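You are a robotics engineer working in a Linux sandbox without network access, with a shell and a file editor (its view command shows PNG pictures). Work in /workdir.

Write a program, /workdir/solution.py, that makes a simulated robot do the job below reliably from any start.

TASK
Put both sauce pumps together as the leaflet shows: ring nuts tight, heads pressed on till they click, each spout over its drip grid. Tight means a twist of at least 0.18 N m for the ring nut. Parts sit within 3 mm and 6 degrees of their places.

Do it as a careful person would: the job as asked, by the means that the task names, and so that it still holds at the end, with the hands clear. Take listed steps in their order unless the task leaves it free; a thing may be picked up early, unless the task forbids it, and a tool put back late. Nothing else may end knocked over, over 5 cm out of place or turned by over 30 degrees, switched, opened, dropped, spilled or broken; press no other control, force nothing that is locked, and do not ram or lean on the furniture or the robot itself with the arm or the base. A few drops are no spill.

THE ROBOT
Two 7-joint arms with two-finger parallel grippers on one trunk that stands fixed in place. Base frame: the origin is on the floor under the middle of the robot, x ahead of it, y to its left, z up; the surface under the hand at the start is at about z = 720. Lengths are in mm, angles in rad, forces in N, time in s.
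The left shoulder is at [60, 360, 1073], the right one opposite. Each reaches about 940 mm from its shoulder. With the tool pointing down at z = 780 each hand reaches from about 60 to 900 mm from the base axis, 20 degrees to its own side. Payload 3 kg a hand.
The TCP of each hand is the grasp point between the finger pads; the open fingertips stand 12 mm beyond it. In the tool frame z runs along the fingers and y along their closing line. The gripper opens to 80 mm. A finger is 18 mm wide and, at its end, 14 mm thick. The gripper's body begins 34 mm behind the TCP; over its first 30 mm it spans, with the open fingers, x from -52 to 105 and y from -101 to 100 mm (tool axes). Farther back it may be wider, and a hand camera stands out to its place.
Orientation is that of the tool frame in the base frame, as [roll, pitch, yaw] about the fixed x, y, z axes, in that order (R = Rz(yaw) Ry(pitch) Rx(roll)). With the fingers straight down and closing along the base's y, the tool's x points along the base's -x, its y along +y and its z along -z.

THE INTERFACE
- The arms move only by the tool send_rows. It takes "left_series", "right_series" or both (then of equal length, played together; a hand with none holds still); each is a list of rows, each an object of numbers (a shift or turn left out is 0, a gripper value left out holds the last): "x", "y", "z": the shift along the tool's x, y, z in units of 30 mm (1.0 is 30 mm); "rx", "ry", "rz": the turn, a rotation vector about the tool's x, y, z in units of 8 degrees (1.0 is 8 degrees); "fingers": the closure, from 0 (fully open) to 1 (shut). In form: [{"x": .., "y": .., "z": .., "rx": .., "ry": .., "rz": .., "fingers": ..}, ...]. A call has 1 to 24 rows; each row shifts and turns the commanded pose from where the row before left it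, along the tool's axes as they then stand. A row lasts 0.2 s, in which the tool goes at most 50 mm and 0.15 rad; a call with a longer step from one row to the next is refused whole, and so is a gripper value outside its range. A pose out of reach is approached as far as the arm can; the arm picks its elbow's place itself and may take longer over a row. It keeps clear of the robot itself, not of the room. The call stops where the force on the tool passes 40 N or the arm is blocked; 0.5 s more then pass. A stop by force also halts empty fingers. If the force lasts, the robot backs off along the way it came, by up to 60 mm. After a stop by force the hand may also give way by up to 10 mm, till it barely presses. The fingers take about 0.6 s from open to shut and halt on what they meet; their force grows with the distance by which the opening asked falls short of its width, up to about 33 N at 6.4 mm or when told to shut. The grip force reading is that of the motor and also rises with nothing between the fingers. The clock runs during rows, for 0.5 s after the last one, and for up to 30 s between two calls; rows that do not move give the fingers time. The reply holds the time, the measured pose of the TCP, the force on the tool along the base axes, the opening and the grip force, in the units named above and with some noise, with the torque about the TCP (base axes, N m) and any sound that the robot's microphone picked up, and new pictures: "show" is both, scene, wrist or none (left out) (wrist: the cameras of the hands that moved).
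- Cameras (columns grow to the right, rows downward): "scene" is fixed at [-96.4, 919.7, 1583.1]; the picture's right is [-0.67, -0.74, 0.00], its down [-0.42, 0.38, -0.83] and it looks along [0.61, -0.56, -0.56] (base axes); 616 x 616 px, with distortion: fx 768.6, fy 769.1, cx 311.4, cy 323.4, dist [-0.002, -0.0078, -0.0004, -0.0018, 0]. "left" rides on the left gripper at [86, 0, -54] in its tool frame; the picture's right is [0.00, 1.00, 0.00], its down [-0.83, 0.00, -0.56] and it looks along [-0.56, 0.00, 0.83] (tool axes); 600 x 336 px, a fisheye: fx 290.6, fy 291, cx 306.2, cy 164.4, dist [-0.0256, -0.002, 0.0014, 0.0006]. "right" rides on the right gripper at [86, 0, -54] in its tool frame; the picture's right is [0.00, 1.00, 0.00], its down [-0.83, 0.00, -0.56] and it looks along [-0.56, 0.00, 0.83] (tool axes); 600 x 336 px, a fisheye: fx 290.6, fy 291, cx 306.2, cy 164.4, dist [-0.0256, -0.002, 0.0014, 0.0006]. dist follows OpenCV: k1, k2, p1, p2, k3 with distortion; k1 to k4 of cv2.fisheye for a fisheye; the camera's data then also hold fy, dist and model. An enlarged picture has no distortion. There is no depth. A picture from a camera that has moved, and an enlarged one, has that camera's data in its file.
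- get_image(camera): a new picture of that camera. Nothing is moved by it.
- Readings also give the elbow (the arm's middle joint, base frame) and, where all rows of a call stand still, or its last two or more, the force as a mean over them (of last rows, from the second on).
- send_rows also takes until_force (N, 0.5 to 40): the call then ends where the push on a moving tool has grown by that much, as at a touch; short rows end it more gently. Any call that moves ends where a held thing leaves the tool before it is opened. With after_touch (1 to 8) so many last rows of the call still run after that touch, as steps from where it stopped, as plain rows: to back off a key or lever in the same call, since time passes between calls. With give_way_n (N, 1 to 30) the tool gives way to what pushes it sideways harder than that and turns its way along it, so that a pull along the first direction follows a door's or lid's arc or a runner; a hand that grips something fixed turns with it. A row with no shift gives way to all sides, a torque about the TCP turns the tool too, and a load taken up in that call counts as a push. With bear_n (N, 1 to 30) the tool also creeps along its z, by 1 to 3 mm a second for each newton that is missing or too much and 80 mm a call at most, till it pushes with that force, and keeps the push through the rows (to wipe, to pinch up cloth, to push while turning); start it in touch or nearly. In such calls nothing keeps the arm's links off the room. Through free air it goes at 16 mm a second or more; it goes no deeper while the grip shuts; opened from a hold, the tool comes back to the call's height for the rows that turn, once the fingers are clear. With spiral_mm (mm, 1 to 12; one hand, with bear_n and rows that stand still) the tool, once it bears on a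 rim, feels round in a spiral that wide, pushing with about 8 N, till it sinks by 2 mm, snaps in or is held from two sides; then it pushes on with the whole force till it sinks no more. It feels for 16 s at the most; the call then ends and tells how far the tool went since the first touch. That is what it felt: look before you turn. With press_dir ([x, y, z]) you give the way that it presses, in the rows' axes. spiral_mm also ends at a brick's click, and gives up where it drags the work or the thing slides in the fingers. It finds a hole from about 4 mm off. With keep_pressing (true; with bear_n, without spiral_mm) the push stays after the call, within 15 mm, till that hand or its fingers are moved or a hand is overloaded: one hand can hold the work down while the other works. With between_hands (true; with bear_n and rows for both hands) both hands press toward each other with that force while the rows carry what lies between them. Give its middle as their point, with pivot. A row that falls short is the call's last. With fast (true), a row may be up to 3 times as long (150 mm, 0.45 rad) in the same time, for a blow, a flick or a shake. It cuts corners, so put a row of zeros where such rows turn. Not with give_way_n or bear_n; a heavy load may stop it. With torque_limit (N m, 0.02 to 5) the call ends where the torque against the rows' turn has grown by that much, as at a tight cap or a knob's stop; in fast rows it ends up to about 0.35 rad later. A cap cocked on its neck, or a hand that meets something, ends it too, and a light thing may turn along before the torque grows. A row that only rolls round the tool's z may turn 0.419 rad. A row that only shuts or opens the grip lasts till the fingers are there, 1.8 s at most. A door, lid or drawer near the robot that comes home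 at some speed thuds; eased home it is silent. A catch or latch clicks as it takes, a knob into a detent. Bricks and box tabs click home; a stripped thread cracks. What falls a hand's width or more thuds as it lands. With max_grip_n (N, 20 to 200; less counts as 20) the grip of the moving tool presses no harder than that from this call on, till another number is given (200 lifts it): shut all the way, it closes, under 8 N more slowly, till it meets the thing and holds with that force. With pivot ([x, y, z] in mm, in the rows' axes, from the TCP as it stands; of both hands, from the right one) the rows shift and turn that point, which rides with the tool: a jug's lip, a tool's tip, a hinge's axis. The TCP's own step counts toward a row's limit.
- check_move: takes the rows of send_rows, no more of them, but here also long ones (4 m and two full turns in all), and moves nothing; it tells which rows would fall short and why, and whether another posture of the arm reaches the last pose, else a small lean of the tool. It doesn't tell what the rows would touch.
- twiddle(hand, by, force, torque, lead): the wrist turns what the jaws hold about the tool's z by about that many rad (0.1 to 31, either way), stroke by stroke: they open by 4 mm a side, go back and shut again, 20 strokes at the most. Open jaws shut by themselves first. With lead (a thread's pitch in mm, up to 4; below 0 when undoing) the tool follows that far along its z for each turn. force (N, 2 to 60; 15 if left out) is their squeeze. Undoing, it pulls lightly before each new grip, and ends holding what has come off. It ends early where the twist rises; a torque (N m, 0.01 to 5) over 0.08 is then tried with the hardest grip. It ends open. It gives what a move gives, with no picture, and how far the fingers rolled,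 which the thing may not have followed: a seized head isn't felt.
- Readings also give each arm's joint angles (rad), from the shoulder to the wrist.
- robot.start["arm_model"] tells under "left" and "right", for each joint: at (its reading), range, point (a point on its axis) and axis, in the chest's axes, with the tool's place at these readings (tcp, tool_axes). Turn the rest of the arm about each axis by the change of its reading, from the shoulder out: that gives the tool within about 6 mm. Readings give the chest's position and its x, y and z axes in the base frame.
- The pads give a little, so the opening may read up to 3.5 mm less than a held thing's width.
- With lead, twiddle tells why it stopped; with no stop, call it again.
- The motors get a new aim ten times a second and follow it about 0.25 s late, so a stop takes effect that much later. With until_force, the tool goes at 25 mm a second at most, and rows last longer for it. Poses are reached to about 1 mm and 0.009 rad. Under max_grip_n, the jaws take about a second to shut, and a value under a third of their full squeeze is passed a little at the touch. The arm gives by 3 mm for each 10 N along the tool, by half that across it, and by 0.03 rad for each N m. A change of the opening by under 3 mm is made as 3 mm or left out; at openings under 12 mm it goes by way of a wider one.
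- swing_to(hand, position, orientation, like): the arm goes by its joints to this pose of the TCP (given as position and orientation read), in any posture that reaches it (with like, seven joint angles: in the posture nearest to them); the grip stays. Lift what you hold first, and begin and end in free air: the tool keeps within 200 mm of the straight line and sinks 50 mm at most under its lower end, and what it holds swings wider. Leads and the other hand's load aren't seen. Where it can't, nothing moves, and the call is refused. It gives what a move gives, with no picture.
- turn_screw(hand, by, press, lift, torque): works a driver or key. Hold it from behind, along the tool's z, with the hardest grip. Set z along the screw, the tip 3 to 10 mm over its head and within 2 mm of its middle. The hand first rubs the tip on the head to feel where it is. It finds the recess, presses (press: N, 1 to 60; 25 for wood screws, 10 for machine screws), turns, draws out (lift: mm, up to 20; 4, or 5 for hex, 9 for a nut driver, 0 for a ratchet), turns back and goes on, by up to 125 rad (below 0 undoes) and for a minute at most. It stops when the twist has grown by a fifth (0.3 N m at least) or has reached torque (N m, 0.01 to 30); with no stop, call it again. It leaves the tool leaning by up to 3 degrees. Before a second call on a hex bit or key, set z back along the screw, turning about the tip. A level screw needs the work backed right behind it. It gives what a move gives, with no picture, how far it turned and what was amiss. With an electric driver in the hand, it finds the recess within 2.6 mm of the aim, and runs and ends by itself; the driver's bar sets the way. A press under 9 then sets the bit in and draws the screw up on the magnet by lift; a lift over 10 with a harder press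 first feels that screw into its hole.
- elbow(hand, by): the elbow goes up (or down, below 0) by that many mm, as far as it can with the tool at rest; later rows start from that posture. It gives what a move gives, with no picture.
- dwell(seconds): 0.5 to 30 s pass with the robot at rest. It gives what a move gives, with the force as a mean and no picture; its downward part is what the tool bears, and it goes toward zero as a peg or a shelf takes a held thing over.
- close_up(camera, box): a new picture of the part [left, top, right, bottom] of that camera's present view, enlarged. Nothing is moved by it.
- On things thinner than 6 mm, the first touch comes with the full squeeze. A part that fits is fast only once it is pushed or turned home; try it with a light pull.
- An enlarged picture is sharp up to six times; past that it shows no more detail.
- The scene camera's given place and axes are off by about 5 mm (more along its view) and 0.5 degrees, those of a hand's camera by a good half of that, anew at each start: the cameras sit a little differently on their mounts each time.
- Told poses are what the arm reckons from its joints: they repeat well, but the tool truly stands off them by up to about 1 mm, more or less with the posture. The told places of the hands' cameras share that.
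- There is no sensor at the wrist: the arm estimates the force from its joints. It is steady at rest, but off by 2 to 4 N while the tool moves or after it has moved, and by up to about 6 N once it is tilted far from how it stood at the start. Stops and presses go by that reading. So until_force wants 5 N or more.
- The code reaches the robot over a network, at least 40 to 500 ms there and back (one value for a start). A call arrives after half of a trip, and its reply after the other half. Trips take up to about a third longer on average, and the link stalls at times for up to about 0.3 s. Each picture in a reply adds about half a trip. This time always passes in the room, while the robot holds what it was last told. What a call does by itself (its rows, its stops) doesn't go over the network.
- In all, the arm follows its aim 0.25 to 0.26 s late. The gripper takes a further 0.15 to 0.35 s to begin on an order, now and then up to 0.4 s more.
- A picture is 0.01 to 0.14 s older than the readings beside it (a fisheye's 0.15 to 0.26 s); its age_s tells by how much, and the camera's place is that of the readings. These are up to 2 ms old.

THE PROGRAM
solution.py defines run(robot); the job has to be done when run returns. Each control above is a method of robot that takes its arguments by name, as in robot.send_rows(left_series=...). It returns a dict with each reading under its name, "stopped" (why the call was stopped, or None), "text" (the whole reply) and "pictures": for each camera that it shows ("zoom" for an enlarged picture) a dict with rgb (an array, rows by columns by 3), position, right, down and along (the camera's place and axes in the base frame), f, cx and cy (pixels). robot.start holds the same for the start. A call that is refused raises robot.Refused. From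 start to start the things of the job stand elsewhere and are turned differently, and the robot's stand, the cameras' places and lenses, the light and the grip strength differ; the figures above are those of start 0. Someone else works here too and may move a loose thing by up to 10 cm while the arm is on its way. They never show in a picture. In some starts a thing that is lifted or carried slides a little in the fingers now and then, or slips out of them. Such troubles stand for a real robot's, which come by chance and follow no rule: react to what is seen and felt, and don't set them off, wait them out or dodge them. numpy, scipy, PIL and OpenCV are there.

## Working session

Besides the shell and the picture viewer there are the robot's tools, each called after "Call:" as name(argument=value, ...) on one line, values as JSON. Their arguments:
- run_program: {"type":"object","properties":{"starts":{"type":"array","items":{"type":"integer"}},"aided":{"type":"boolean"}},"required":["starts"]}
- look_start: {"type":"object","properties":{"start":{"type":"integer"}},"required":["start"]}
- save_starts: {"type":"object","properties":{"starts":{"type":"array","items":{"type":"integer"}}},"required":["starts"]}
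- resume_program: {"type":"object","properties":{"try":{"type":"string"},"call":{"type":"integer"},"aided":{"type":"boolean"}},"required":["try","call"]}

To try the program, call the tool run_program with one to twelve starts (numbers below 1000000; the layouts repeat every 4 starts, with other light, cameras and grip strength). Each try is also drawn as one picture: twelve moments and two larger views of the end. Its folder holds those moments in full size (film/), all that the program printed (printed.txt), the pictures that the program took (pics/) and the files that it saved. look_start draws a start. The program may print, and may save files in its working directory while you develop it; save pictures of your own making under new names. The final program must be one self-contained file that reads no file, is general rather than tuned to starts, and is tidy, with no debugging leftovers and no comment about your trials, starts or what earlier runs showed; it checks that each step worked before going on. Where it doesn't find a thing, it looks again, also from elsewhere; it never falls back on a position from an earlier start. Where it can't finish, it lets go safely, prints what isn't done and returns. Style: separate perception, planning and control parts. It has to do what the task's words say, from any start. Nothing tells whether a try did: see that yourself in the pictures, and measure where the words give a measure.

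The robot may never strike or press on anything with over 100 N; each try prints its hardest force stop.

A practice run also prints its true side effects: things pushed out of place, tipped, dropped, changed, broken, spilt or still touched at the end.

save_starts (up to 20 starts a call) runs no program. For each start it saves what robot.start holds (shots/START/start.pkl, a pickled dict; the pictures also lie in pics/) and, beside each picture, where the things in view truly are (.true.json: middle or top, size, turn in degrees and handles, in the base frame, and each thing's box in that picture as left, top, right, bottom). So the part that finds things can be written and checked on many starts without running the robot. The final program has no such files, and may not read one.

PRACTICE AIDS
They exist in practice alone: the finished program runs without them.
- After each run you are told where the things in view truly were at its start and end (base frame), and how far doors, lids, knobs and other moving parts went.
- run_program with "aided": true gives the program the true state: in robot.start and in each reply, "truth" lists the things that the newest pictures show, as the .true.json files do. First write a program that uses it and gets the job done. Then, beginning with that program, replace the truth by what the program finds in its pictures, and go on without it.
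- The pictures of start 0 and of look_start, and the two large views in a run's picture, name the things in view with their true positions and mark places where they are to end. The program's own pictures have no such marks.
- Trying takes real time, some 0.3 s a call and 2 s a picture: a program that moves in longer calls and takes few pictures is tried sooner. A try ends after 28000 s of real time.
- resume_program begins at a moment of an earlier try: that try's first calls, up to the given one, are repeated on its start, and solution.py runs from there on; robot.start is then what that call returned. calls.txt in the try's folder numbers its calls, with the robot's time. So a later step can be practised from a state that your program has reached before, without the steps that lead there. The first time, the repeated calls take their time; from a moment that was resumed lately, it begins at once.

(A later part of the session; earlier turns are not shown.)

View /workdir/dev/m.png

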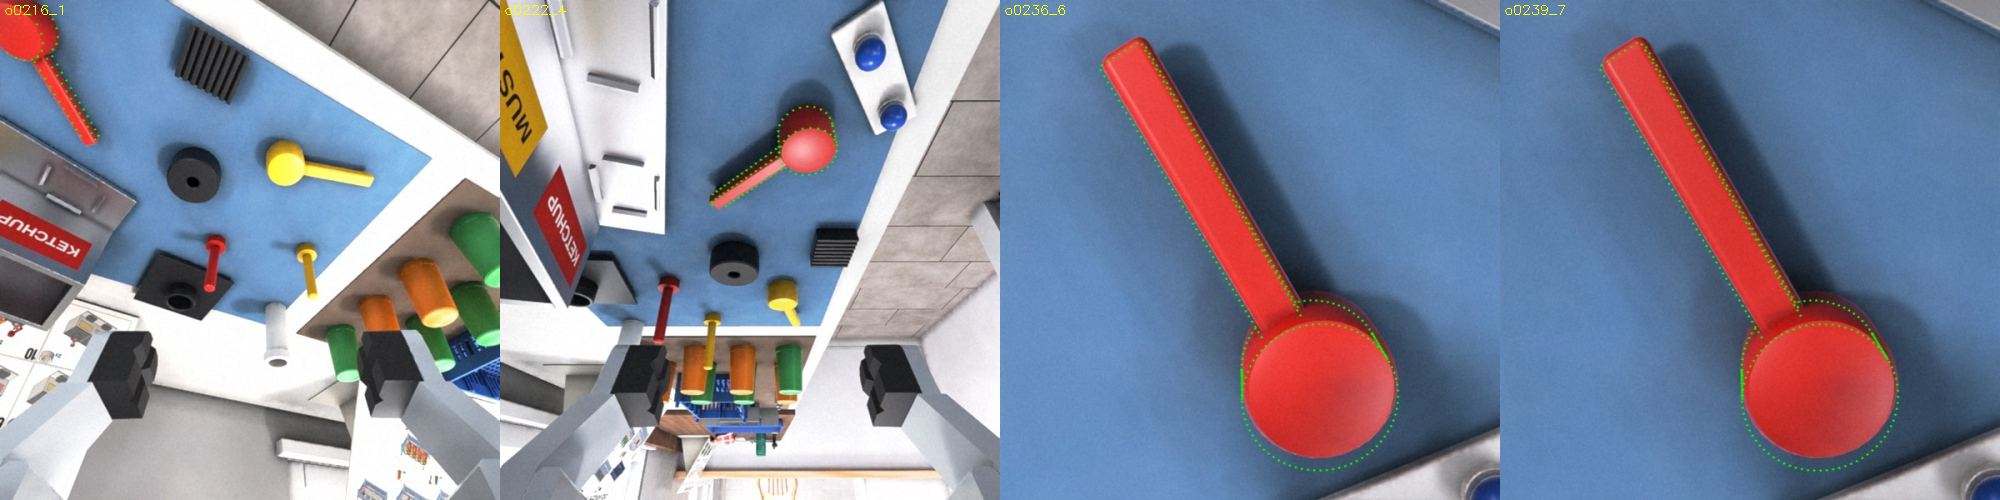

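```bash
cd /workdir; ls; wc -l src/*; ls runs | tail -8; cat dev/build.py
```

```text
dev
final_v1.py
pics
runs
shots
solution.py
src
src_v1
src_v2
src_v3
src_v4
src_v5
src_v6
src_v7
start0
   277 src/a_geometry.py
   182 src/b_models.py
   234 src/c_vision.py
   444 src/d_scene.py
   573 src/e_planning.py
   188 src/f_control.py
   236 src/g_bench.py
   297 src/h_job.py
  2431 total
031_start63
031_start64
031_start66
032_start58
032_start59
032_start61
033_start58
034_start58
import glob,sys,re
# build.py | build.py final | build.py + extra.py | build.py RUN CALL [extra.py]
src=''.join(open(f).read() for f in sorted(glob.glob('/workdir/src/[a-y]_*.py')))
a=sys.argv[1:]
if a[:1]==['final']:
    src=''.join(l for l in src.splitlines(True) if not l.rstrip().endswith('#dev')).replace('  #final','')
else:
    src=''.join(l for l in src.splitlines(True) if not l.rstrip().endswith('#final'))
    res=None; extra=open(a[-1]).read() if a and a[-1].endswith('.py') else ''
    if a and a[0]!='+':
        res=glob.glob(f'/workdir/runs/{a[0]}*/job{int(a[1]):04d}.pkl')[0]
    src+=open('/workdir/dev/tail.py').read()+extra+f'\nRESUME={res!r}\nRESUME_CODE={"experiment(job)" if "def experiment" in extra else None!r}\n'
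open('/workdir/solution.py','w').write(src); compile(src,'s','exec'); print(len(src.splitlines()),'lines')
```

```bash
cd /workdir; cat src/a_geometry.py src/b_models.py
```

```text
"""Puts the two sauce pumps together, step by step as the leaflet shows.

Perception fits models of the station and the parts to the edges in the hand cameras' pictures.
Planning picks the arm, the grasp and the way for each part, with a new grip on the mat where one is needed.
Control fetches the part, lines it up by sight, lowers it by touch, fastens it and checks its place;
after a setback it looks for what has gone astray and takes the step up anew.

Lengths are in millimetres, forces in newtons and torques in newton metres."""

import functools
import itertools
import math
from collections import namedtuple
from dataclasses import dataclass

import cv2
import numpy as np
from scipy import ndimage
from scipy.spatial.transform import Rotation

# ======================================================================================
# GEOMETRY
# ======================================================================================

UP = np.array([0.0, 0.0, 1.0])


def unit(vector):
    return vector / (np.sqrt(np.einsum("...i,...i", vector, vector))[..., None] + 1e-12)


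def rotation(vector):
    """The matrix of a rotation vector (rad)."""
    return Rotation.from_rotvec(vector).as_matrix()


def rotation_vector(matrix):
    return Rotation.from_matrix(matrix).as_rotvec()


def about(axis, degrees):
    """The matrix of a turn about the x, y or z axis."""
    return rotation(np.eye(3)["xyz".index(axis)] * math.radians(degrees))


def wrap(degrees, period=360.0):
    return (degrees + period / 2) % period - period / 2


def swing(source, target):
    """The smallest rotation that takes one direction to another."""
    axis = np.cross(source, target)
    return rotation(unit(axis) * math.atan2(np.linalg.norm(axis), np.dot(source, target)))


class Pose:
    """A rigid placement: position p and rotation matrix R."""

    def __init__(self, p=(0, 0, 0), R=None):
        self.p = np.array(p, float)
        self.R = np.eye(3) if R is None else np.array(R, float)

    def __matmul__(self, other):
        return Pose(self.p + self.R @ other.p, self.R @ other.R)

    def inverse(self):
        return Pose(-self.R.T @ self.p, self.R.T)

    def apply(self, points):
        return np.asarray(points, float) @ self.R.T + self.p

    def local(self, points):
        return (np.asarray(points, float) - self.p) @ self.R

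    def shifted(self, shift):
        return Pose(self.p + shift, self.R)

    def raised(self, height):
        return self.shifted(UP * height)

    def at_height(self, height):
        return self.raised(height - self.p[2])

    def turned(self, matrix, pivot):
        return Pose(pivot + matrix @ (self.p - pivot), matrix @ self.R)

    def towards(self, other, share):
        turn = rotation_vector(self.R.T @ other.R)
        return Pose(self.p + share * (other.p - self.p), self.R @ rotation(share * turn))

    def distance(self, other):
        return float(np.linalg.norm(self.p - other.p))

    def angle(self, other):
        return math.degrees(np.linalg.norm(rotation_vector(self.R.T @ other.R)))

    @property
    def axis(self):
        return self.R[:, 2]

    @property
    def yaw(self):
        return math.degrees(math.atan2(self.R[1, 0], self.R[0, 0]))

    @property
    def lean(self):
        return math.degrees(math.acos(np.clip(self.R[2, 2], -1, 1)))


class Box:
    """A solid block, given by its spans along x, y and z."""

    def __init__(self, x, y, z):
        self.low, self.high = np.sort(np.array([x, y, z], float), axis=1).T

    def distance(self, points):
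        beyond = np.maximum(self.low - points, points - self.high)
        return np.linalg.norm(np.maximum(beyond, 0), axis=-1) + np.minimum(beyond.max(-1), 0)

    def blocks(self, points, rays):
        """Whether the rays from the points pass through the solid."""
        rays = np.where(np.abs(rays) < 1e-9, 1e-9, rays)
        a, b = (self.low + 0.1 - points) / rays, (self.high - 0.1 - points) / rays
        return np.maximum(a, b).min(-1) > np.maximum(np.minimum(a, b).max(-1), 0) + 0.1

    def skin(self, spacing):
        ticks = [np.linspace(a, b, int((b - a) / spacing) + 2) for a, b in zip(self.low, self.high)]
        grid = np.stack(np.meshgrid(*ticks), -1).reshape(-1, 3)
        return grid[self.distance(grid) > -1e-6]


class Tube:
    """A solid or bored cylinder along z."""

    def __init__(self, radius, z, bore=0.0):
        self.radius, self.z, self.bore = radius, z, bore

    def distance(self, points):
        side = np.hypot(points[..., 0], points[..., 1]) - self.radius
        end = np.maximum(self.z[0] - points[..., 2], points[..., 2] - self.z[1])
        return np.hypot(np.maximum(side, 0), np.maximum(end, 0)) + np.minimum(np.maximum(side, end), 0)

    def blocks(self, points, rays):
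        climb = np.where(np.abs(rays[:, 2]) < 1e-9, 1e-9, rays[:, 2])
        a, b = (self.z[0] + 0.1 - points[:, 2]) / climb, (self.z[1] - 0.1 - points[:, 2]) / climb
        first, last = np.maximum(np.minimum(a, b), 0), np.maximum(a, b)
        offset, flat = points[:, :2], rays[:, :2]
        speed = (flat ** 2).sum(1) + 1e-12
        nearest = -(offset * flat).sum(1) / speed
        miss = (offset ** 2).sum(1) - nearest ** 2 * speed

        def within(radius):
            half = np.sqrt(np.maximum(radius ** 2 - miss, 0) / speed)
            return np.maximum(np.minimum(last, nearest + half) - np.maximum(first, nearest - half), 0)

        return within(self.radius - 0.1) - within(self.bore + 0.1 if self.bore else 0) > 0.1

    def skin(self, spacing):
        heights = np.linspace(*self.z, int((self.z[1] - self.z[0]) / spacing) + 2)
        hoops = [(self.radius, z) for z in heights]
        hoops += [(r, z) for z in self.z for r in np.arange(self.bore, self.radius - 1, spacing)]
        points = []
        for radius, z in hoops:
            count = int(2 * math.pi * radius / spacing) + (6 if radius else 1)
            angles = np.arange(count) * 2 * math.pi / count
            points.append(np.c_[radius * np.cos(angles), radius * np.sin(angles), np.full(count, z)])
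        return np.vstack(points)


def along_line(start, end, spacing, weight):
    """Rows of a point, a tangent and a weight."""
    length = math.dist(start, end)
    count = max(int(length / spacing), 1)
    rows = np.empty((count, 7))
    rows[:, :3] = start + (np.arange(count)[:, None] + 0.5) / count * (end - start)
    rows[:, 3:6], rows[:, 6] = (end - start) / length, weight
    return rows


def along_ring(centre, radius, u, v, spacing, weight):
    count = max(int(2 * math.pi * radius / spacing), 12)
    angles = np.arange(count)[:, None] * 2 * math.pi / count
    cos, sin = np.cos(angles), np.sin(angles)
    return np.hstack([centre + radius * (cos * u + sin * v), cos * v - sin * u, np.full((count, 1), weight)])


def along_helix(radius, z, turns, spacing, weight):
    length = 2 * math.pi * radius * (turns[1] - turns[0])
    count = int(length / spacing)
    angles, heights = 2 * math.pi * np.linspace(*turns, count), np.linspace(*z, count)
    cos, sin, same = np.cos(angles), np.sin(angles), np.ones(count)
    return np.c_[radius * cos, radius * sin, heights, -sin, cos, same * (z[1] - z[0]) / length, same * weight]


class Shape:
    """A rigid body: the solids that it fills and the edges that a camera sees of it."""

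    def __init__(self, solids):
        self.solids = solids
        self.rings, self.walls, self.lines, self.spheres, self.wires = [], [], [], [], []
        self._skins, self._fixed_edges = {}, {}
        corners = self.skin(10.0)
        self.middle, self.height = (corners.min(0) + corners.max(0)) / 2, float(corners[:, 2].max())
        self.extent = float(np.linalg.norm(corners - self.middle, axis=1).max())

    def ring(self, radius, z, weight=1.0):
        self.rings.append((z * UP, radius, weight))
        return self

    def wall(self, radius, z, weight=1.0):
        self.walls.append((radius, z, weight))
        return self

    def line(self, start, end, weight=1.0):
        self.lines.append((np.array(start, float), np.array(end, float), weight))
        return self

    def loop(self, corners, weight=1.0):
        for start, end in zip(corners, corners[1:] + corners[:1]):
            self.line(start, end, weight)
        return self

    def rectangle(self, x, y, z, weight=1.0):
        return self.loop([(x[0], y[0], z), (x[1], y[0], z), (x[1], y[1], z), (x[0], y[1], z)], weight)

    def sphere(self, radius, z):
        self.spheres.append((z * UP, radius))
        return self

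    def wire(self, radius, z, turns, weight=1.0, thickness=1.9):
        """A wire wound about the z axis, from one height and count of turns to another."""
        self.wires.append((radius, z, turns, thickness, weight))
        return self

    def distance(self, points):
        return np.min([solid.distance(points) for solid in self.solids], axis=0)

    def blocks(self, points, eye):
        """Which of the points the body hides from the eye."""
        rays, offset = unit(eye - points), self.middle - eye
        if offset @ offset - ((rays @ offset) ** 2).max() > self.extent ** 2:
            return np.zeros(len(points), bool)
        return np.any([solid.blocks(points, rays) for solid in self.solids], axis=0)

    def skin(self, spacing=5.0):
        """Points on the body's outer surface."""
        if spacing not in self._skins:
            points = np.vstack([solid.skin(spacing) for solid in self.solids])
            self._skins[spacing] = points[self.distance(points) > -0.3]
        return self._skins[spacing]

    def edges(self, eye, spacing):
        """Points, tangents and weights of the edges, with the outlines as they fall for this eye."""
        spacing = 1.25 ** round(math.log(spacing, 1.25))
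        if spacing not in self._fixed_edges:
            pieces = [along_ring(centre, radius, *np.eye(3)[:2], spacing, weight)
                      for centre, radius, weight in self.rings]
            pieces += [along_line(start, end, spacing, weight) for start, end, weight in self.lines]
            self._fixed_edges[spacing] = [np.vstack(pieces)] if pieces else []
        pieces = list(self._fixed_edges[spacing])
        for radius, z, weight in self.walls:
            spread = math.acos(min(radius / (math.hypot(*eye[:2]) + 1e-9), 1))
            for angle in math.atan2(eye[1], eye[0]) + np.array([-spread, spread]):
                foot = radius * np.array([math.cos(angle), math.sin(angle), 0])
                pieces.append(along_line(foot + z[0] * UP, foot + z[1] * UP, spacing, weight))
        for centre, radius in self.spheres:
            sight, share = unit(eye - centre), radius / np.linalg.norm(eye - centre)
            u = unit(np.cross(sight, [0.1, 1.0, 0.2]))
            pieces.append(along_ring(centre + sight * radius * share, radius * math.sqrt(1 - share ** 2),
                                     u, np.cross(sight, u), spacing, 1.0))
        for radius, z, turns, thickness, weight in self.wires:
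            core = along_helix(radius, z, turns, spacing, weight)
            across = np.zeros_like(core)
            across[:, :3] = unit(np.cross(core[:, 3:6], eye - core[:, :3])) * thickness / 2
            pieces += [core + across, core - across]
        edges = np.vstack(pieces)
        return edges[:, :3], edges[:, 3:6], edges[:, 6]


# ======================================================================================
# MODELS: the station, the parts and the hand. Each part's frame is under its middle.
# ======================================================================================

WELL_X, WELL_Y, STATION_TOP = 29.0, 58.0, 92.0
SEAT_X, APRON_TOP = -58.0, 8.0
LABEL_X, LABEL_Z = -29.2, 60.3


def station_shape():
    front, back, apron, half, wall = -29, 87, -87, 116, 9
    walls = [(x, (-half, half)) for x in ((front, front + wall), (back - wall, back))]
    walls += [((front, back), y) for y in ((-wall, wall), (half - wall, half), (wall - half, -half))]
    shape = Shape([Box(x, y, (0, STATION_TOP)) for x, y in walls] + [Box((apron, back), (-half, half), (0, APRON_TOP))])
    shape.rectangle((front, back), (-half, half), STATION_TOP)
    shape.line((apron, -half, APRON_TOP - 0.3), (apron, half, APRON_TOP - 0.3), 0.5)
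    for side in (-1, 1):
        shape.solids.append(Box((SEAT_X - 24, SEAT_X + 24), side * WELL_Y + np.array([-29, 29]), (APRON_TOP, 14)))
        shape.rectangle((front + wall, back - wall), (side * wall, side * (half - wall)), STATION_TOP)
        shape.line((apron, side * half, APRON_TOP), (front, side * half, APRON_TOP), 0.5)
        shape.line((front, side * half, APRON_TOP), (front, side * half, STATION_TOP))
        shape.loop([(LABEL_X, side * WELL_Y + y, LABEL_Z + z) for y, z in ((-45, -20), (45, -20), (45, 20), (-45, 20))])
    return shape


def grid_shape():
    shape = Shape([Box((-20, 20), (-25, 25), (0, 15))]).rectangle((-20, 20), (-25, 25), 1)
    shape.rectangle((-19.3, 19.3), (-24.5, 24.5), 0.1)
    for x, y in itertools.product((-20, 20), (-25, 25)):
        shape.line((0.96 * x, y, 1), (0.96 * x, y, 10), 0.5).line((0, y, 15.1), (x, y, 15.1), 1.5)
    for y, side in itertools.product(np.linspace(-23.1, 23.1, 8), (-1, 1)):
        shape.line((20 * side, y - 1.5, 15.2), (20 * side, y + 1.5, 15.2))
        shape.line((-19, y + 2 * side, 15.1), (19, y + 2 * side, 15.1), 0.3)
    return shape


def lid_shape():
    shape = Shape([Box((-55, 55), (-55, 55), (7, 10)), Box((-48, 48), (-48, 48), (0, 7)),
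                   Tube(20.6, (10, 29.5), 16.5), Tube(20.6, (29.5, 31), 18)])
    shape.rectangle((-55, 55), (-55, 55), 10).rectangle((-55, 55), (-55, 55), 7, 0.5)
    return shape.ring(20.6, 31, 0.5).ring(18, 31, 0.5).ring(16.5, 29.5).ring(20.6, 10, 0.5).wall(20.6, (10, 19), 0.5)


def barrel_shape():
    shape = Shape([Tube(14.7, (0, 1.3)), Tube(16, (1.3, 80), 12.85), Tube(19.5, (80, 90.5), 12.85),
                   Tube(18.5, (90.5, 92), 14.35)])
    shape.ring(16, 1.3).wall(16, (1.3, 80)).ring(19.5, 80).wall(19.5, (80, 91))
    return shape.ring(19.5, 91).ring(18.5, 92, 0.5).ring(14.35, 92, 0.5).ring(12.85, 90.5)


def ball_shape():
    return Shape([Tube(5.6, (2.4, 13.6))]).sphere(7.9, 8)


def spring_shape():
    shape = Shape([Tube(11.7, (0, 47), 10.2), Tube(10.1, (47, 50), 10)]).wall(11.75, (3, 46))
    for z in range(8, 44, 5):
        shape.ring(11.75, z, 0.15)
    return shape.wire(11, (48.7, 48.7), (0, 1)).ring(11.8, 0.7)


def coil_shape(phase):
    """The spring's wire, for one of the ways in which the spring may be turned."""
    shape = Shape([Tube(9, (0, 46))]).wire(11, (1, 1), (0, 1), 3).wire(11, (49, 49), (0, 1), 3)
    return shape.wire(11, (1, 49), (phase, phase + 9))


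def plunger_shape():
    shape = Shape([Tube(12.5, (0, 11.5)), Tube(6, (11.5, 76.5)), Tube(4.5, (76.5, 78))])
    shape.ring(12.5, 0.4).ring(12.5, 11.5).wall(12.5, (0.4, 11.5)).ring(6, 11.5, 0.5).wall(6, (11.5, 76.5))
    return shape.ring(6, 76.5).ring(4.5, 78, 0.5)


def nut_shape():
    shape = Shape([Tube(26, (0, 22), 21.3), Tube(26, (22, 24.5), 6.45), Tube(24.5, (24.5, 26), 7.55)])
    shape.ring(26, 0).wall(26, (0, 24.5)).ring(26, 24.5).ring(24.5, 26, 0.5).ring(7.55, 26).ring(6.45, 24.9)
    return shape.ring(21.3, 1.2).ring(22.6, 0, 0.5).ring(6.45, 23, 0.5)


def collar_shape():
    shape = Shape([Tube(11, (0, 10.8), 6.35), Tube(10.8, (10.8, 12), 7.55)]).ring(11, 0.3).wall(11, (0.3, 11.7))
    return shape.ring(11, 11.8).ring(7.55, 12, 0.5).ring(6.35, 10.8)


def head_shape():
    shape = Shape([Tube(19, (1.2, 24.8)), Tube(17.6, (0, 26)), Box((0, 93.6), (-5.6, 5.6), (10.6, 19.3)),
                   Box((84, 92), (-4, 4), (0, 10.6))])
    shape.ring(19, 1.2).wall(19, (1.2, 24.8)).ring(19, 24.8, 0.5).ring(17.6, 26, 0.5)
    return shape.rectangle((0, 93.6), (-5.6, 5.6), 19.3).rectangle((0, 93.6), (-5.6, 5.6), 10.6)


def cross_of(x, y, z):
    return (x, 0, z), (-x, 0, z), (0, y, z), (0, -y, z)


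@dataclass(eq=False)
class Kind:
    name: str
    shape: Shape
    tint: str           # its colour
    core: tuple         # points of it that show that colour from all sides
    period: int = 0     # the turn (degrees) after which it looks the same; 0 if it is round
    stand: float = 0    # how high above the mat it waits
    falls: tuple = ()   # how it may lie after a fall: its lean and its turn about its own axis (degrees)
    even: bool = False  # whether either end may be its top
    sure: float = 0.48  # the match of its edges above which it counts as seen
    floor: float = 0    # how far down on it the fingertips reach
    ledge: float = 9    # how far from a fingertip's middle that depth is measured
    widths: tuple = ()  # what the fingers span along its y and, if it has flat sides, along its x
    waist: float = 0    # what they span halfway up, if that is less
    stroke: int = 0     # the turn (degrees) by which a hand screws it down at a time
    looks: tuple = ()   # finer shapes, of which one shows it as it is seen from close by

    def stances(self):
        """Its poses over a point of the ground: as it waits, and as it may end up after a fall."""
        turns = [about("y", lean) @ about("z", spin) for lean, spin in self.falls]
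        fallen = [Pose(-np.append(turn[:2] @ self.shape.middle, (self.shape.skin() @ turn[2]).min()), turn)
                  for turn in turns]
        return [Pose(self.stand * UP)] + [Pose()] * bool(self.stand) + fallen

    @property
    def flip(self):
        """The motion that turns it over within its own outline, if it is so squat that it may lie upside down."""
        return Pose(self.shape.height * UP, about("x", 180)) if UPSIDE_DOWN in self.falls else None


SAUCE_TINTS = ("red", "yellow")
ON_SIDE, UPSIDE_DOWN = (90, 0), (180, 0)
STATION = Kind("station", station_shape(), "sauce", period=360,
               core=tuple((LABEL_X, y, LABEL_Z + z) for y in (-92, 92, -24, 24) for z in (13, -13)))
GRID = Kind("drip grid", grid_shape(), "dark", cross_of(13, 17, 8), period=180, falls=(ON_SIDE, (90, 90), UPSIDE_DOWN),
            floor=4.5, widths=(50, 40))
LID = Kind("lid", lid_shape(), "dark", tuple(itertools.product((-44, 44, 0), (-44, 44), [9])), period=90,
           floor=12, widths=(41.2,))
BARREL = Kind("barrel", barrel_shape(), "not mat", (*cross_of(14, 14, 84), *cross_of(11, 11, 12)), falls=((87.5, 0),),
              floor=81.5, widths=(39,), waist=32)
BALL = Kind("ball", ball_shape(), "blue", ((0, 0, 8),), stand=7, floor=4.5, ledge=2, widths=(16,))
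SPRING = Kind("spring", spring_shape(), "busy", ((0, 0, 25), (0, 0, 10), (0, 0, 40)), falls=(ON_SIDE,), even=True,
              sure=0.35, floor=32, widths=(24,), looks=tuple(coil_shape(phase / 8) for phase in range(8)))
NUT = Kind("ring nut", nut_shape(), "dark", cross_of(18, 18, 13), falls=(ON_SIDE, UPSIDE_DOWN), sure=0.55,
           floor=15, ledge=0, widths=(52,), stroke=80)
COLLAR = Kind("portion collar", collar_shape(), "light", cross_of(9, 9, 11), falls=(ON_SIDE,), even=True, sure=0.55,
              floor=2.5, widths=(22,))
PLUNGERS = {tint: Kind(tint + " plunger", plunger_shape(), tint, ((0, 0, 6), (0, 0, 40), (0, 0, 70)),
                       falls=((95.7, 0),), floor=54, widths=(12,)) for tint in SAUCE_TINTS}
HEADS = {tint: Kind(tint + " head", head_shape(), tint, ((80, 0, 15), (45, 0, 15), *cross_of(13, 13, 13)), period=360,
                    falls=((90, 82), (90, -82), UPSIDE_DOWN), floor=5, widths=(38,)) for tint in SAUCE_TINTS}
INVENTORY = [(LID, 2), (BARREL, 2), (NUT, 2), (GRID, 2)] + [(kind, 1) for kind in (*HEADS.values(), *PLUNGERS.values())]
INVENTORY += [(BALL, 2), (COLLAR, 2), (SPRING, 2)]
TALLEST_PART = 92.0
BALL_CUP = Shape([Tube(15, (-7, -4)), Tube(8.5, (-4, 1.5))])

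FINGERTIP, FINGER_HALF_WIDTH, FULL_OPENING = 12.0, 9.0, 80.0
LENS = np.array([86.0, 0.0, -54.0])


@functools.lru_cache(maxsize=None)
def finger_shape(opening):
    """Both fingers in the tool's frame."""
    inner, across = opening / 2, (-FINGER_HALF_WIDTH, FINGER_HALF_WIDTH)
    return Shape([box for side in (-1, 1) for box in (
        Box(across, (side * inner, side * (inner + 15)), (-9, FINGERTIP)),
        Box((-10.5, 10.5), (side * (inner + 3), side * (inner + 27)), (-34, -9)))])


def pad_shape(opening):
    """The edges of the finger pads that their own camera sees best."""
    shape = Shape([Box((-1, 1), (-1, 1), (20, 22))])
    for side in (-1, 1):
        inner, outer, back, rim = side * (opening / 2 + np.array([2.5, 7.0, 5.9, 9.2]))
        shape.line((9, rim, -6), (9, rim, 6)).line((8, back, -9), (-6, back, -9))
        shape.line((9, inner, 8), (9, outer, 8)).line((-9, inner, -6.6), (-9, outer, -6.6))
    return shape


PALM = Shape([Box((-18, 18), (-102, 102), (-50, -34)), Box((-25, 25), (-102, 102), (-75, -50)),
              Box((-32, 32), (-102, 102), (-105, -75)),
              Box((-52, -30), (-16, 16), (-85, -45)), Box((28, 80), (-12, 12), (-100, -70)),
              Box((74, 112), (-14, 14), (-84, -58)), Box((82, 101), (-14, 14), (-58, -47)), Tube(48, (-200, -105))])
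```

```bash
cd /workdir; cat src/c_vision.py
```

```text
# ======================================================================================
# PERCEPTION 1: pictures, and fitting shapes to their edges
# ======================================================================================


class Body:
    """Something with a shape and a pose."""

    def __init__(self, shape, pose):
        self.shape, self.pose = shape, pose

    @property
    def middle(self):
        return self.pose.apply(self.shape.middle)


def sample(image, pixels):
    """The image's values at an array of (column, row) places, interpolated."""
    flat = pixels.reshape(-1, 2).astype(np.float32)
    padded = np.zeros((-(-max(len(flat), 1) // 1024) * 1024, 2), np.float32)
    padded[:len(flat)] = flat
    values = cv2.remap(image, padded.reshape(-1, 1024, 2), None, cv2.INTER_LINEAR, borderMode=cv2.BORDER_REPLICATE)
    return values.reshape(len(padded), -1)[:len(flat)].reshape(pixels.shape[:-1] + image.shape[2:])


def camera_pose(picture):
    axes = np.array([picture["right"], picture["down"], picture["along"]], float).T
    return Pose(picture["position"], Rotation.from_matrix(axes).as_matrix())


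class View:
    """A hand camera's enlarged picture and how points of the room fall in it.

    tool and opening are the hand's at that time; mount is the camera's offset from its usual place,
    in the tool's frame, shared by all views of that camera; screens are what the hand had before the camera."""

    def __init__(self, picture, tool, opening, mount):
        self.rgb = np.asarray(picture["rgb"])
        self.lens = Pose(LENS, tool.R.T @ camera_pose(picture).R)
        self.tool, self.mount, self.screens = tool, mount, [Body(finger_shape(round(opening)), tool)]
        self.focal, self.centre = picture["f"], np.array([picture["cx"], picture["cy"]], float)
        self.size = np.array(self.rgb.shape[1::-1])
        self.tone = cv2.GaussianBlur(np.sqrt(self.rgb.astype(np.float32) / 255 + 0.01), (0, 0), 0.9)
        dx, dy = (cv2.Sobel(self.tone, cv2.CV_32F, *order, scale=0.125) for order in ((1, 0), (0, 1)))
        self.slant = cv2.GaussianBlur(np.dstack([(dx * dx - dy * dy).mean(2), 2 * (dx * dy).mean(2)]), (0, 0), 0.8)
        self.faint = max(3 * math.sqrt(np.percentile(np.linalg.norm(self.slant, axis=2), 35)), 0.003)
        self._fields, self._tints = {}, None

    @property
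    def camera(self):
        return self.tool @ self.mount @ self.lens

    def project(self, points):
        local = self.camera.local(points)
        return self.centre + self.focal * local[..., :2] / np.maximum(local[..., 2:], 1.0)

    def inside(self, pixels, margin=3):
        columns, rows, (right, bottom) = pixels[..., 0], pixels[..., 1], self.size - margin
        return (columns >= margin) & (rows >= margin) & (columns < right) & (rows < bottom)

    def scale(self, point):
        """Pixels to the millimetre at a point."""
        return self.focal / np.linalg.norm(point - self.camera.p)

    def sees(self, points, bodies):
        """Which of the points lie in the picture and behind none of the bodies."""
        eye = self.camera.p
        seen = self.inside(self.project(points))
        for body in list(bodies) + self.screens:
            if seen.any():
                seen[seen] = ~body.shape.blocks(body.pose.local(points[seen]), body.pose.local(eye))
        return seen

    def edges(self, body, others, spacing):
        """The body's visible edge points, with their tangents and weights."""
        points, tangents, weights = body.shape.edges(body.pose.local(self.camera.p), spacing)
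        points, tangents = body.pose.apply(points), tangents @ body.pose.R.T
        seen = self.sees(points, [body] + [other for other in others if other is not body])
        return points[seen], tangents[seen], weights[seen]

    def exposure(self, body, others):
        """The share of the body's edges on the camera's side that show in the picture."""
        eye = body.pose.local(self.camera.p)
        points = body.shape.edges(eye, 3.0)[0]
        facing = body.pose.apply(points[~body.shape.blocks(points, eye)])
        return self.sees(facing, [other for other in others if other is not body]).mean()

    def normals(self, points, tangents):
        along = unit(self.project(points + 0.1 * tangents) - self.project(points))
        return np.stack([-along[..., 1], along[..., 0]], -1)

    def tint(self, name):
        """A map of the pixels that show the named colour."""
        if self._tints is None:
            red, green, blue = cv2.GaussianBlur(self.rgb, (0, 0), 1.0).astype(np.float32).transpose(2, 0, 1) + 8
            light = (red + green + blue) / 3
            mat = (blue > 1.25 * red) & (green > 1.12 * red) & (blue < 1.45 * green) & (light > 45)
            level = np.median(light[mat]) if mat.mean() > 0.03 else 0.6 * np.percentile(light, 90)
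            grey = (blue < 1.25 * red) & (red < 1.35 * blue)
            sharp = (np.linalg.norm(self.slant, axis=2) > 0.012 ** 2).astype(np.float32)
            tints = {"mat": mat, "dark": (grey | (light < 40)) & (light < level), "not mat": ~mat,
                     "light": light > 1.25 * level, "blue": (blue > 1.45 * green) & (blue > 1.6 * red),
                     "red": (red > 1.7 * green) & (red > 1.6 * blue) & (green < 1.35 * blue),
                     "yellow": (green > 1.5 * blue) & (green > 0.6 * red) & (red > green),
                     "busy": cv2.GaussianBlur(sharp, (0, 0), 3) > 0.45}
            tints["sauce"] = tints["red"] | tints["yellow"]
            tints["gaudy"] = (green > 1.25 * np.maximum(red, blue)) | (red > 2.2 * blue)
            self._tints = {key: mask.astype(np.uint8) for key, mask in tints.items()}
        return self._tints[name]

    def field(self, blur):
        """The direction of the edges at each pixel, as a doubled angle; faint edges give short vectors."""
        blur = max(round(blur * 2) / 2, 0.5)
        if blur not in self._fields:
            field = self.slant / (np.linalg.norm(self.slant, axis=2, keepdims=True) + self.faint ** 2)
            self._fields[blur] = cv2.GaussianBlur(field, (0, 0), blur) * math.sqrt(1 + (blur / 2.5) ** 2)
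        return self._fields[blur]

    def agreement(self, points, tangents, shifts, blur):
        """For each shift of the edge points, how well each lies on an edge of its own direction."""
        normals = self.normals(points, tangents)
        doubled = np.c_[normals[:, 0] ** 2 - normals[:, 1] ** 2, 2 * normals[:, 0] * normals[:, 1]]
        pixels = self.project(points + shifts[:, None])
        return np.einsum("sij,ij->si", sample(self.field(blur), pixels), doubled) * self.inside(pixels)

    def nearest_edges(self, pixels, normals, reach):
        """Along each normal, the offset of the likeliest edge within reach, and its strength (0 to 1)."""
        steps = np.arange(-math.ceil(reach) - 2, math.ceil(reach) + 2.1, 0.5)
        line = pixels[:, None] + steps[:, None] * normals[:, None]
        sideways = (normals[:, ::-1] * [1.5, -1.5])[:, None]
        tones = sum(sample(self.tone, line + k * sideways) for k in (-1, 0, 1)) / 3
        slope = np.sqrt(((tones[:, 2:] - tones[:, :-2]) ** 2).mean(-1))
        before, here, after, steps = slope[:, :-2], slope[:, 1:-1], slope[:, 2:], steps[2:-2]
        strength = here ** 2 / (here ** 2 + self.faint ** 2) * ((here >= before) & (here > after))
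        best = np.argmax(strength * here ** 0.25 * np.exp(-(steps / reach) ** 2), axis=1)
        pick = np.arange(len(pixels)), best
        curve = np.minimum(before[pick] - 2 * here[pick] + after[pick], -1e-9)
        return steps[best] + 0.25 * np.clip((before[pick] - after[pick]) / curve, -2, 2), strength[pick]

    def misfit(self, body, others, reach):
        """The body's edge points, how far (mm) and which way each lies from the picture's edge, and how surely."""
        points, tangents, weights = self.edges(body, others, max(4 / self.scale(body.middle), 0.6))
        if len(points) < 8:
            return np.zeros((0, 3)), np.zeros(0), np.zeros((0, 3)), np.zeros(0)
        pixels, normals = self.project(points), self.normals(points, tangents)
        slopes = np.stack([((self.project(points + 0.1 * e) - pixels) * normals).sum(1) for e in np.eye(3)], 1) / 0.1
        scale = np.linalg.norm(slopes, axis=1)
        reach_px = max(reach * np.median(scale), 1.5)
        offsets, strength = self.nearest_edges(pixels, normals, reach_px)
        trust = strength / (1 + (offsets / (0.4 * reach_px)) ** 2)
        return points, offsets / scale, slopes / scale[:, None], 0.2 * weights * trust / (0.1 ** 2 + (0.5 / scale) ** 2)


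def tint_share(views, name, points, bodies=None):
    """For each point, the share of the views of it that show the named colour there (-1 if there is none)."""
    votes, count = np.zeros(len(points)), np.zeros(len(points))
    for view in views:
        pixels = view.project(points)
        seen = view.inside(pixels) if bodies is None else view.sees(points, bodies)
        votes += sample(view.tint(name), pixels) * seen
        count += seen
    return np.where(count > 0, votes / np.maximum(count, 1), -1)


def leverage(points, directions, origin):
    """How a small shift and turn about origin move the points along the directions."""
    return np.c_[directions, np.cross(points - origin, directions)]


def nudged(pose, step, origin=None):
    return pose.turned(rotation(step[3:]), pose.p if origin is None else origin).shifted(step[:3])


def offset_from(anchor, pose):
    return np.r_[pose.p - anchor.p, rotation_vector(pose.R @ anchor.R.T)]


def stiffness(shifts, turns, axes=np.eye(3)):
    """The prior of a pose that may be off by these shifts (mm) and turns (degrees) in the given axes."""
    frame = np.kron(np.eye(2), axes)
    return frame @ np.diag(1 / np.r_[shifts, np.radians(turns)] ** 2) @ frame.T


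def refine(body, views, others, prior, anchor=None, pivot=None, reaches=(1.2, 0.8, 0.5, 0.35, 0.3)):
    """Moves the body onto the edges in the views; the prior holds its point at pivot near the anchor."""
    anchor = anchor or body.pose
    handle = Pose(np.zeros(3) if pivot is None else anchor.local(pivot))
    for reach in reaches:
        origin = (body.pose @ handle).p
        matrix, pull = prior.copy(), -prior @ offset_from(anchor @ handle, body.pose @ handle)
        for view in views:
            points, gaps, directions, precision = view.misfit(body, others, reach)
            rows = leverage(points, directions, origin)
            matrix += rows.T @ (rows * precision[:, None])
            pull += rows.T @ (gaps * precision)
        body.pose = nudged(body.pose, np.linalg.solve(matrix, pull), origin)


def lattice(*spans, step):
    """All shifts within the half spans along x, y and z."""
    ticks = [np.arange(-int(span / step), int(span / step) + 1) * step for span in spans]
    return np.stack(np.meshgrid(*ticks), -1).reshape(-1, 3)


def edge_scores(body, views, others, shifts, tolerance):
    """For each shift of the body, the mean agreement (up to 1) of its edges with the views."""
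    total, weight = np.zeros(len(shifts)), 10.0
    for view in views:
        scale = view.scale(body.middle)
        points, tangents, weights = view.edges(body, others, max(5 / scale, 1.5))
        if len(points) >= 8:
            keep = slice(None, None, len(points) // (160 if len(shifts) > 1 else 1000) + 1)
            total += view.agreement(points[keep], tangents[keep], shifts, 0.5 * tolerance * scale) @ weights[keep]
            weight += weights[keep].sum()
    return total / weight


def match(body, views, others):
    """How well the views bear out the body's pose."""
    return float(edge_scores(body, views, others, np.zeros((1, 3)), 0.3)[0])


def search(body, views, others, shifts, tolerance, turns=(np.eye(3),), pivot=None):
    """Puts the body at the best of the given shifts and turns, and returns its score."""
    pivot = body.pose.p if pivot is None else pivot
    trials = []
    for turn in turns:
        trial = Body(body.shape, body.pose.turned(turn, pivot))
        scores = edge_scores(trial, views, [other for other in others if other is not body], shifts, tolerance)
        trials.append((scores.max(), trial.pose.shifted(shifts[scores.argmax()])))
    score, body.pose = max(trials, key=lambda trial: trial[0])
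    return float(score)
```

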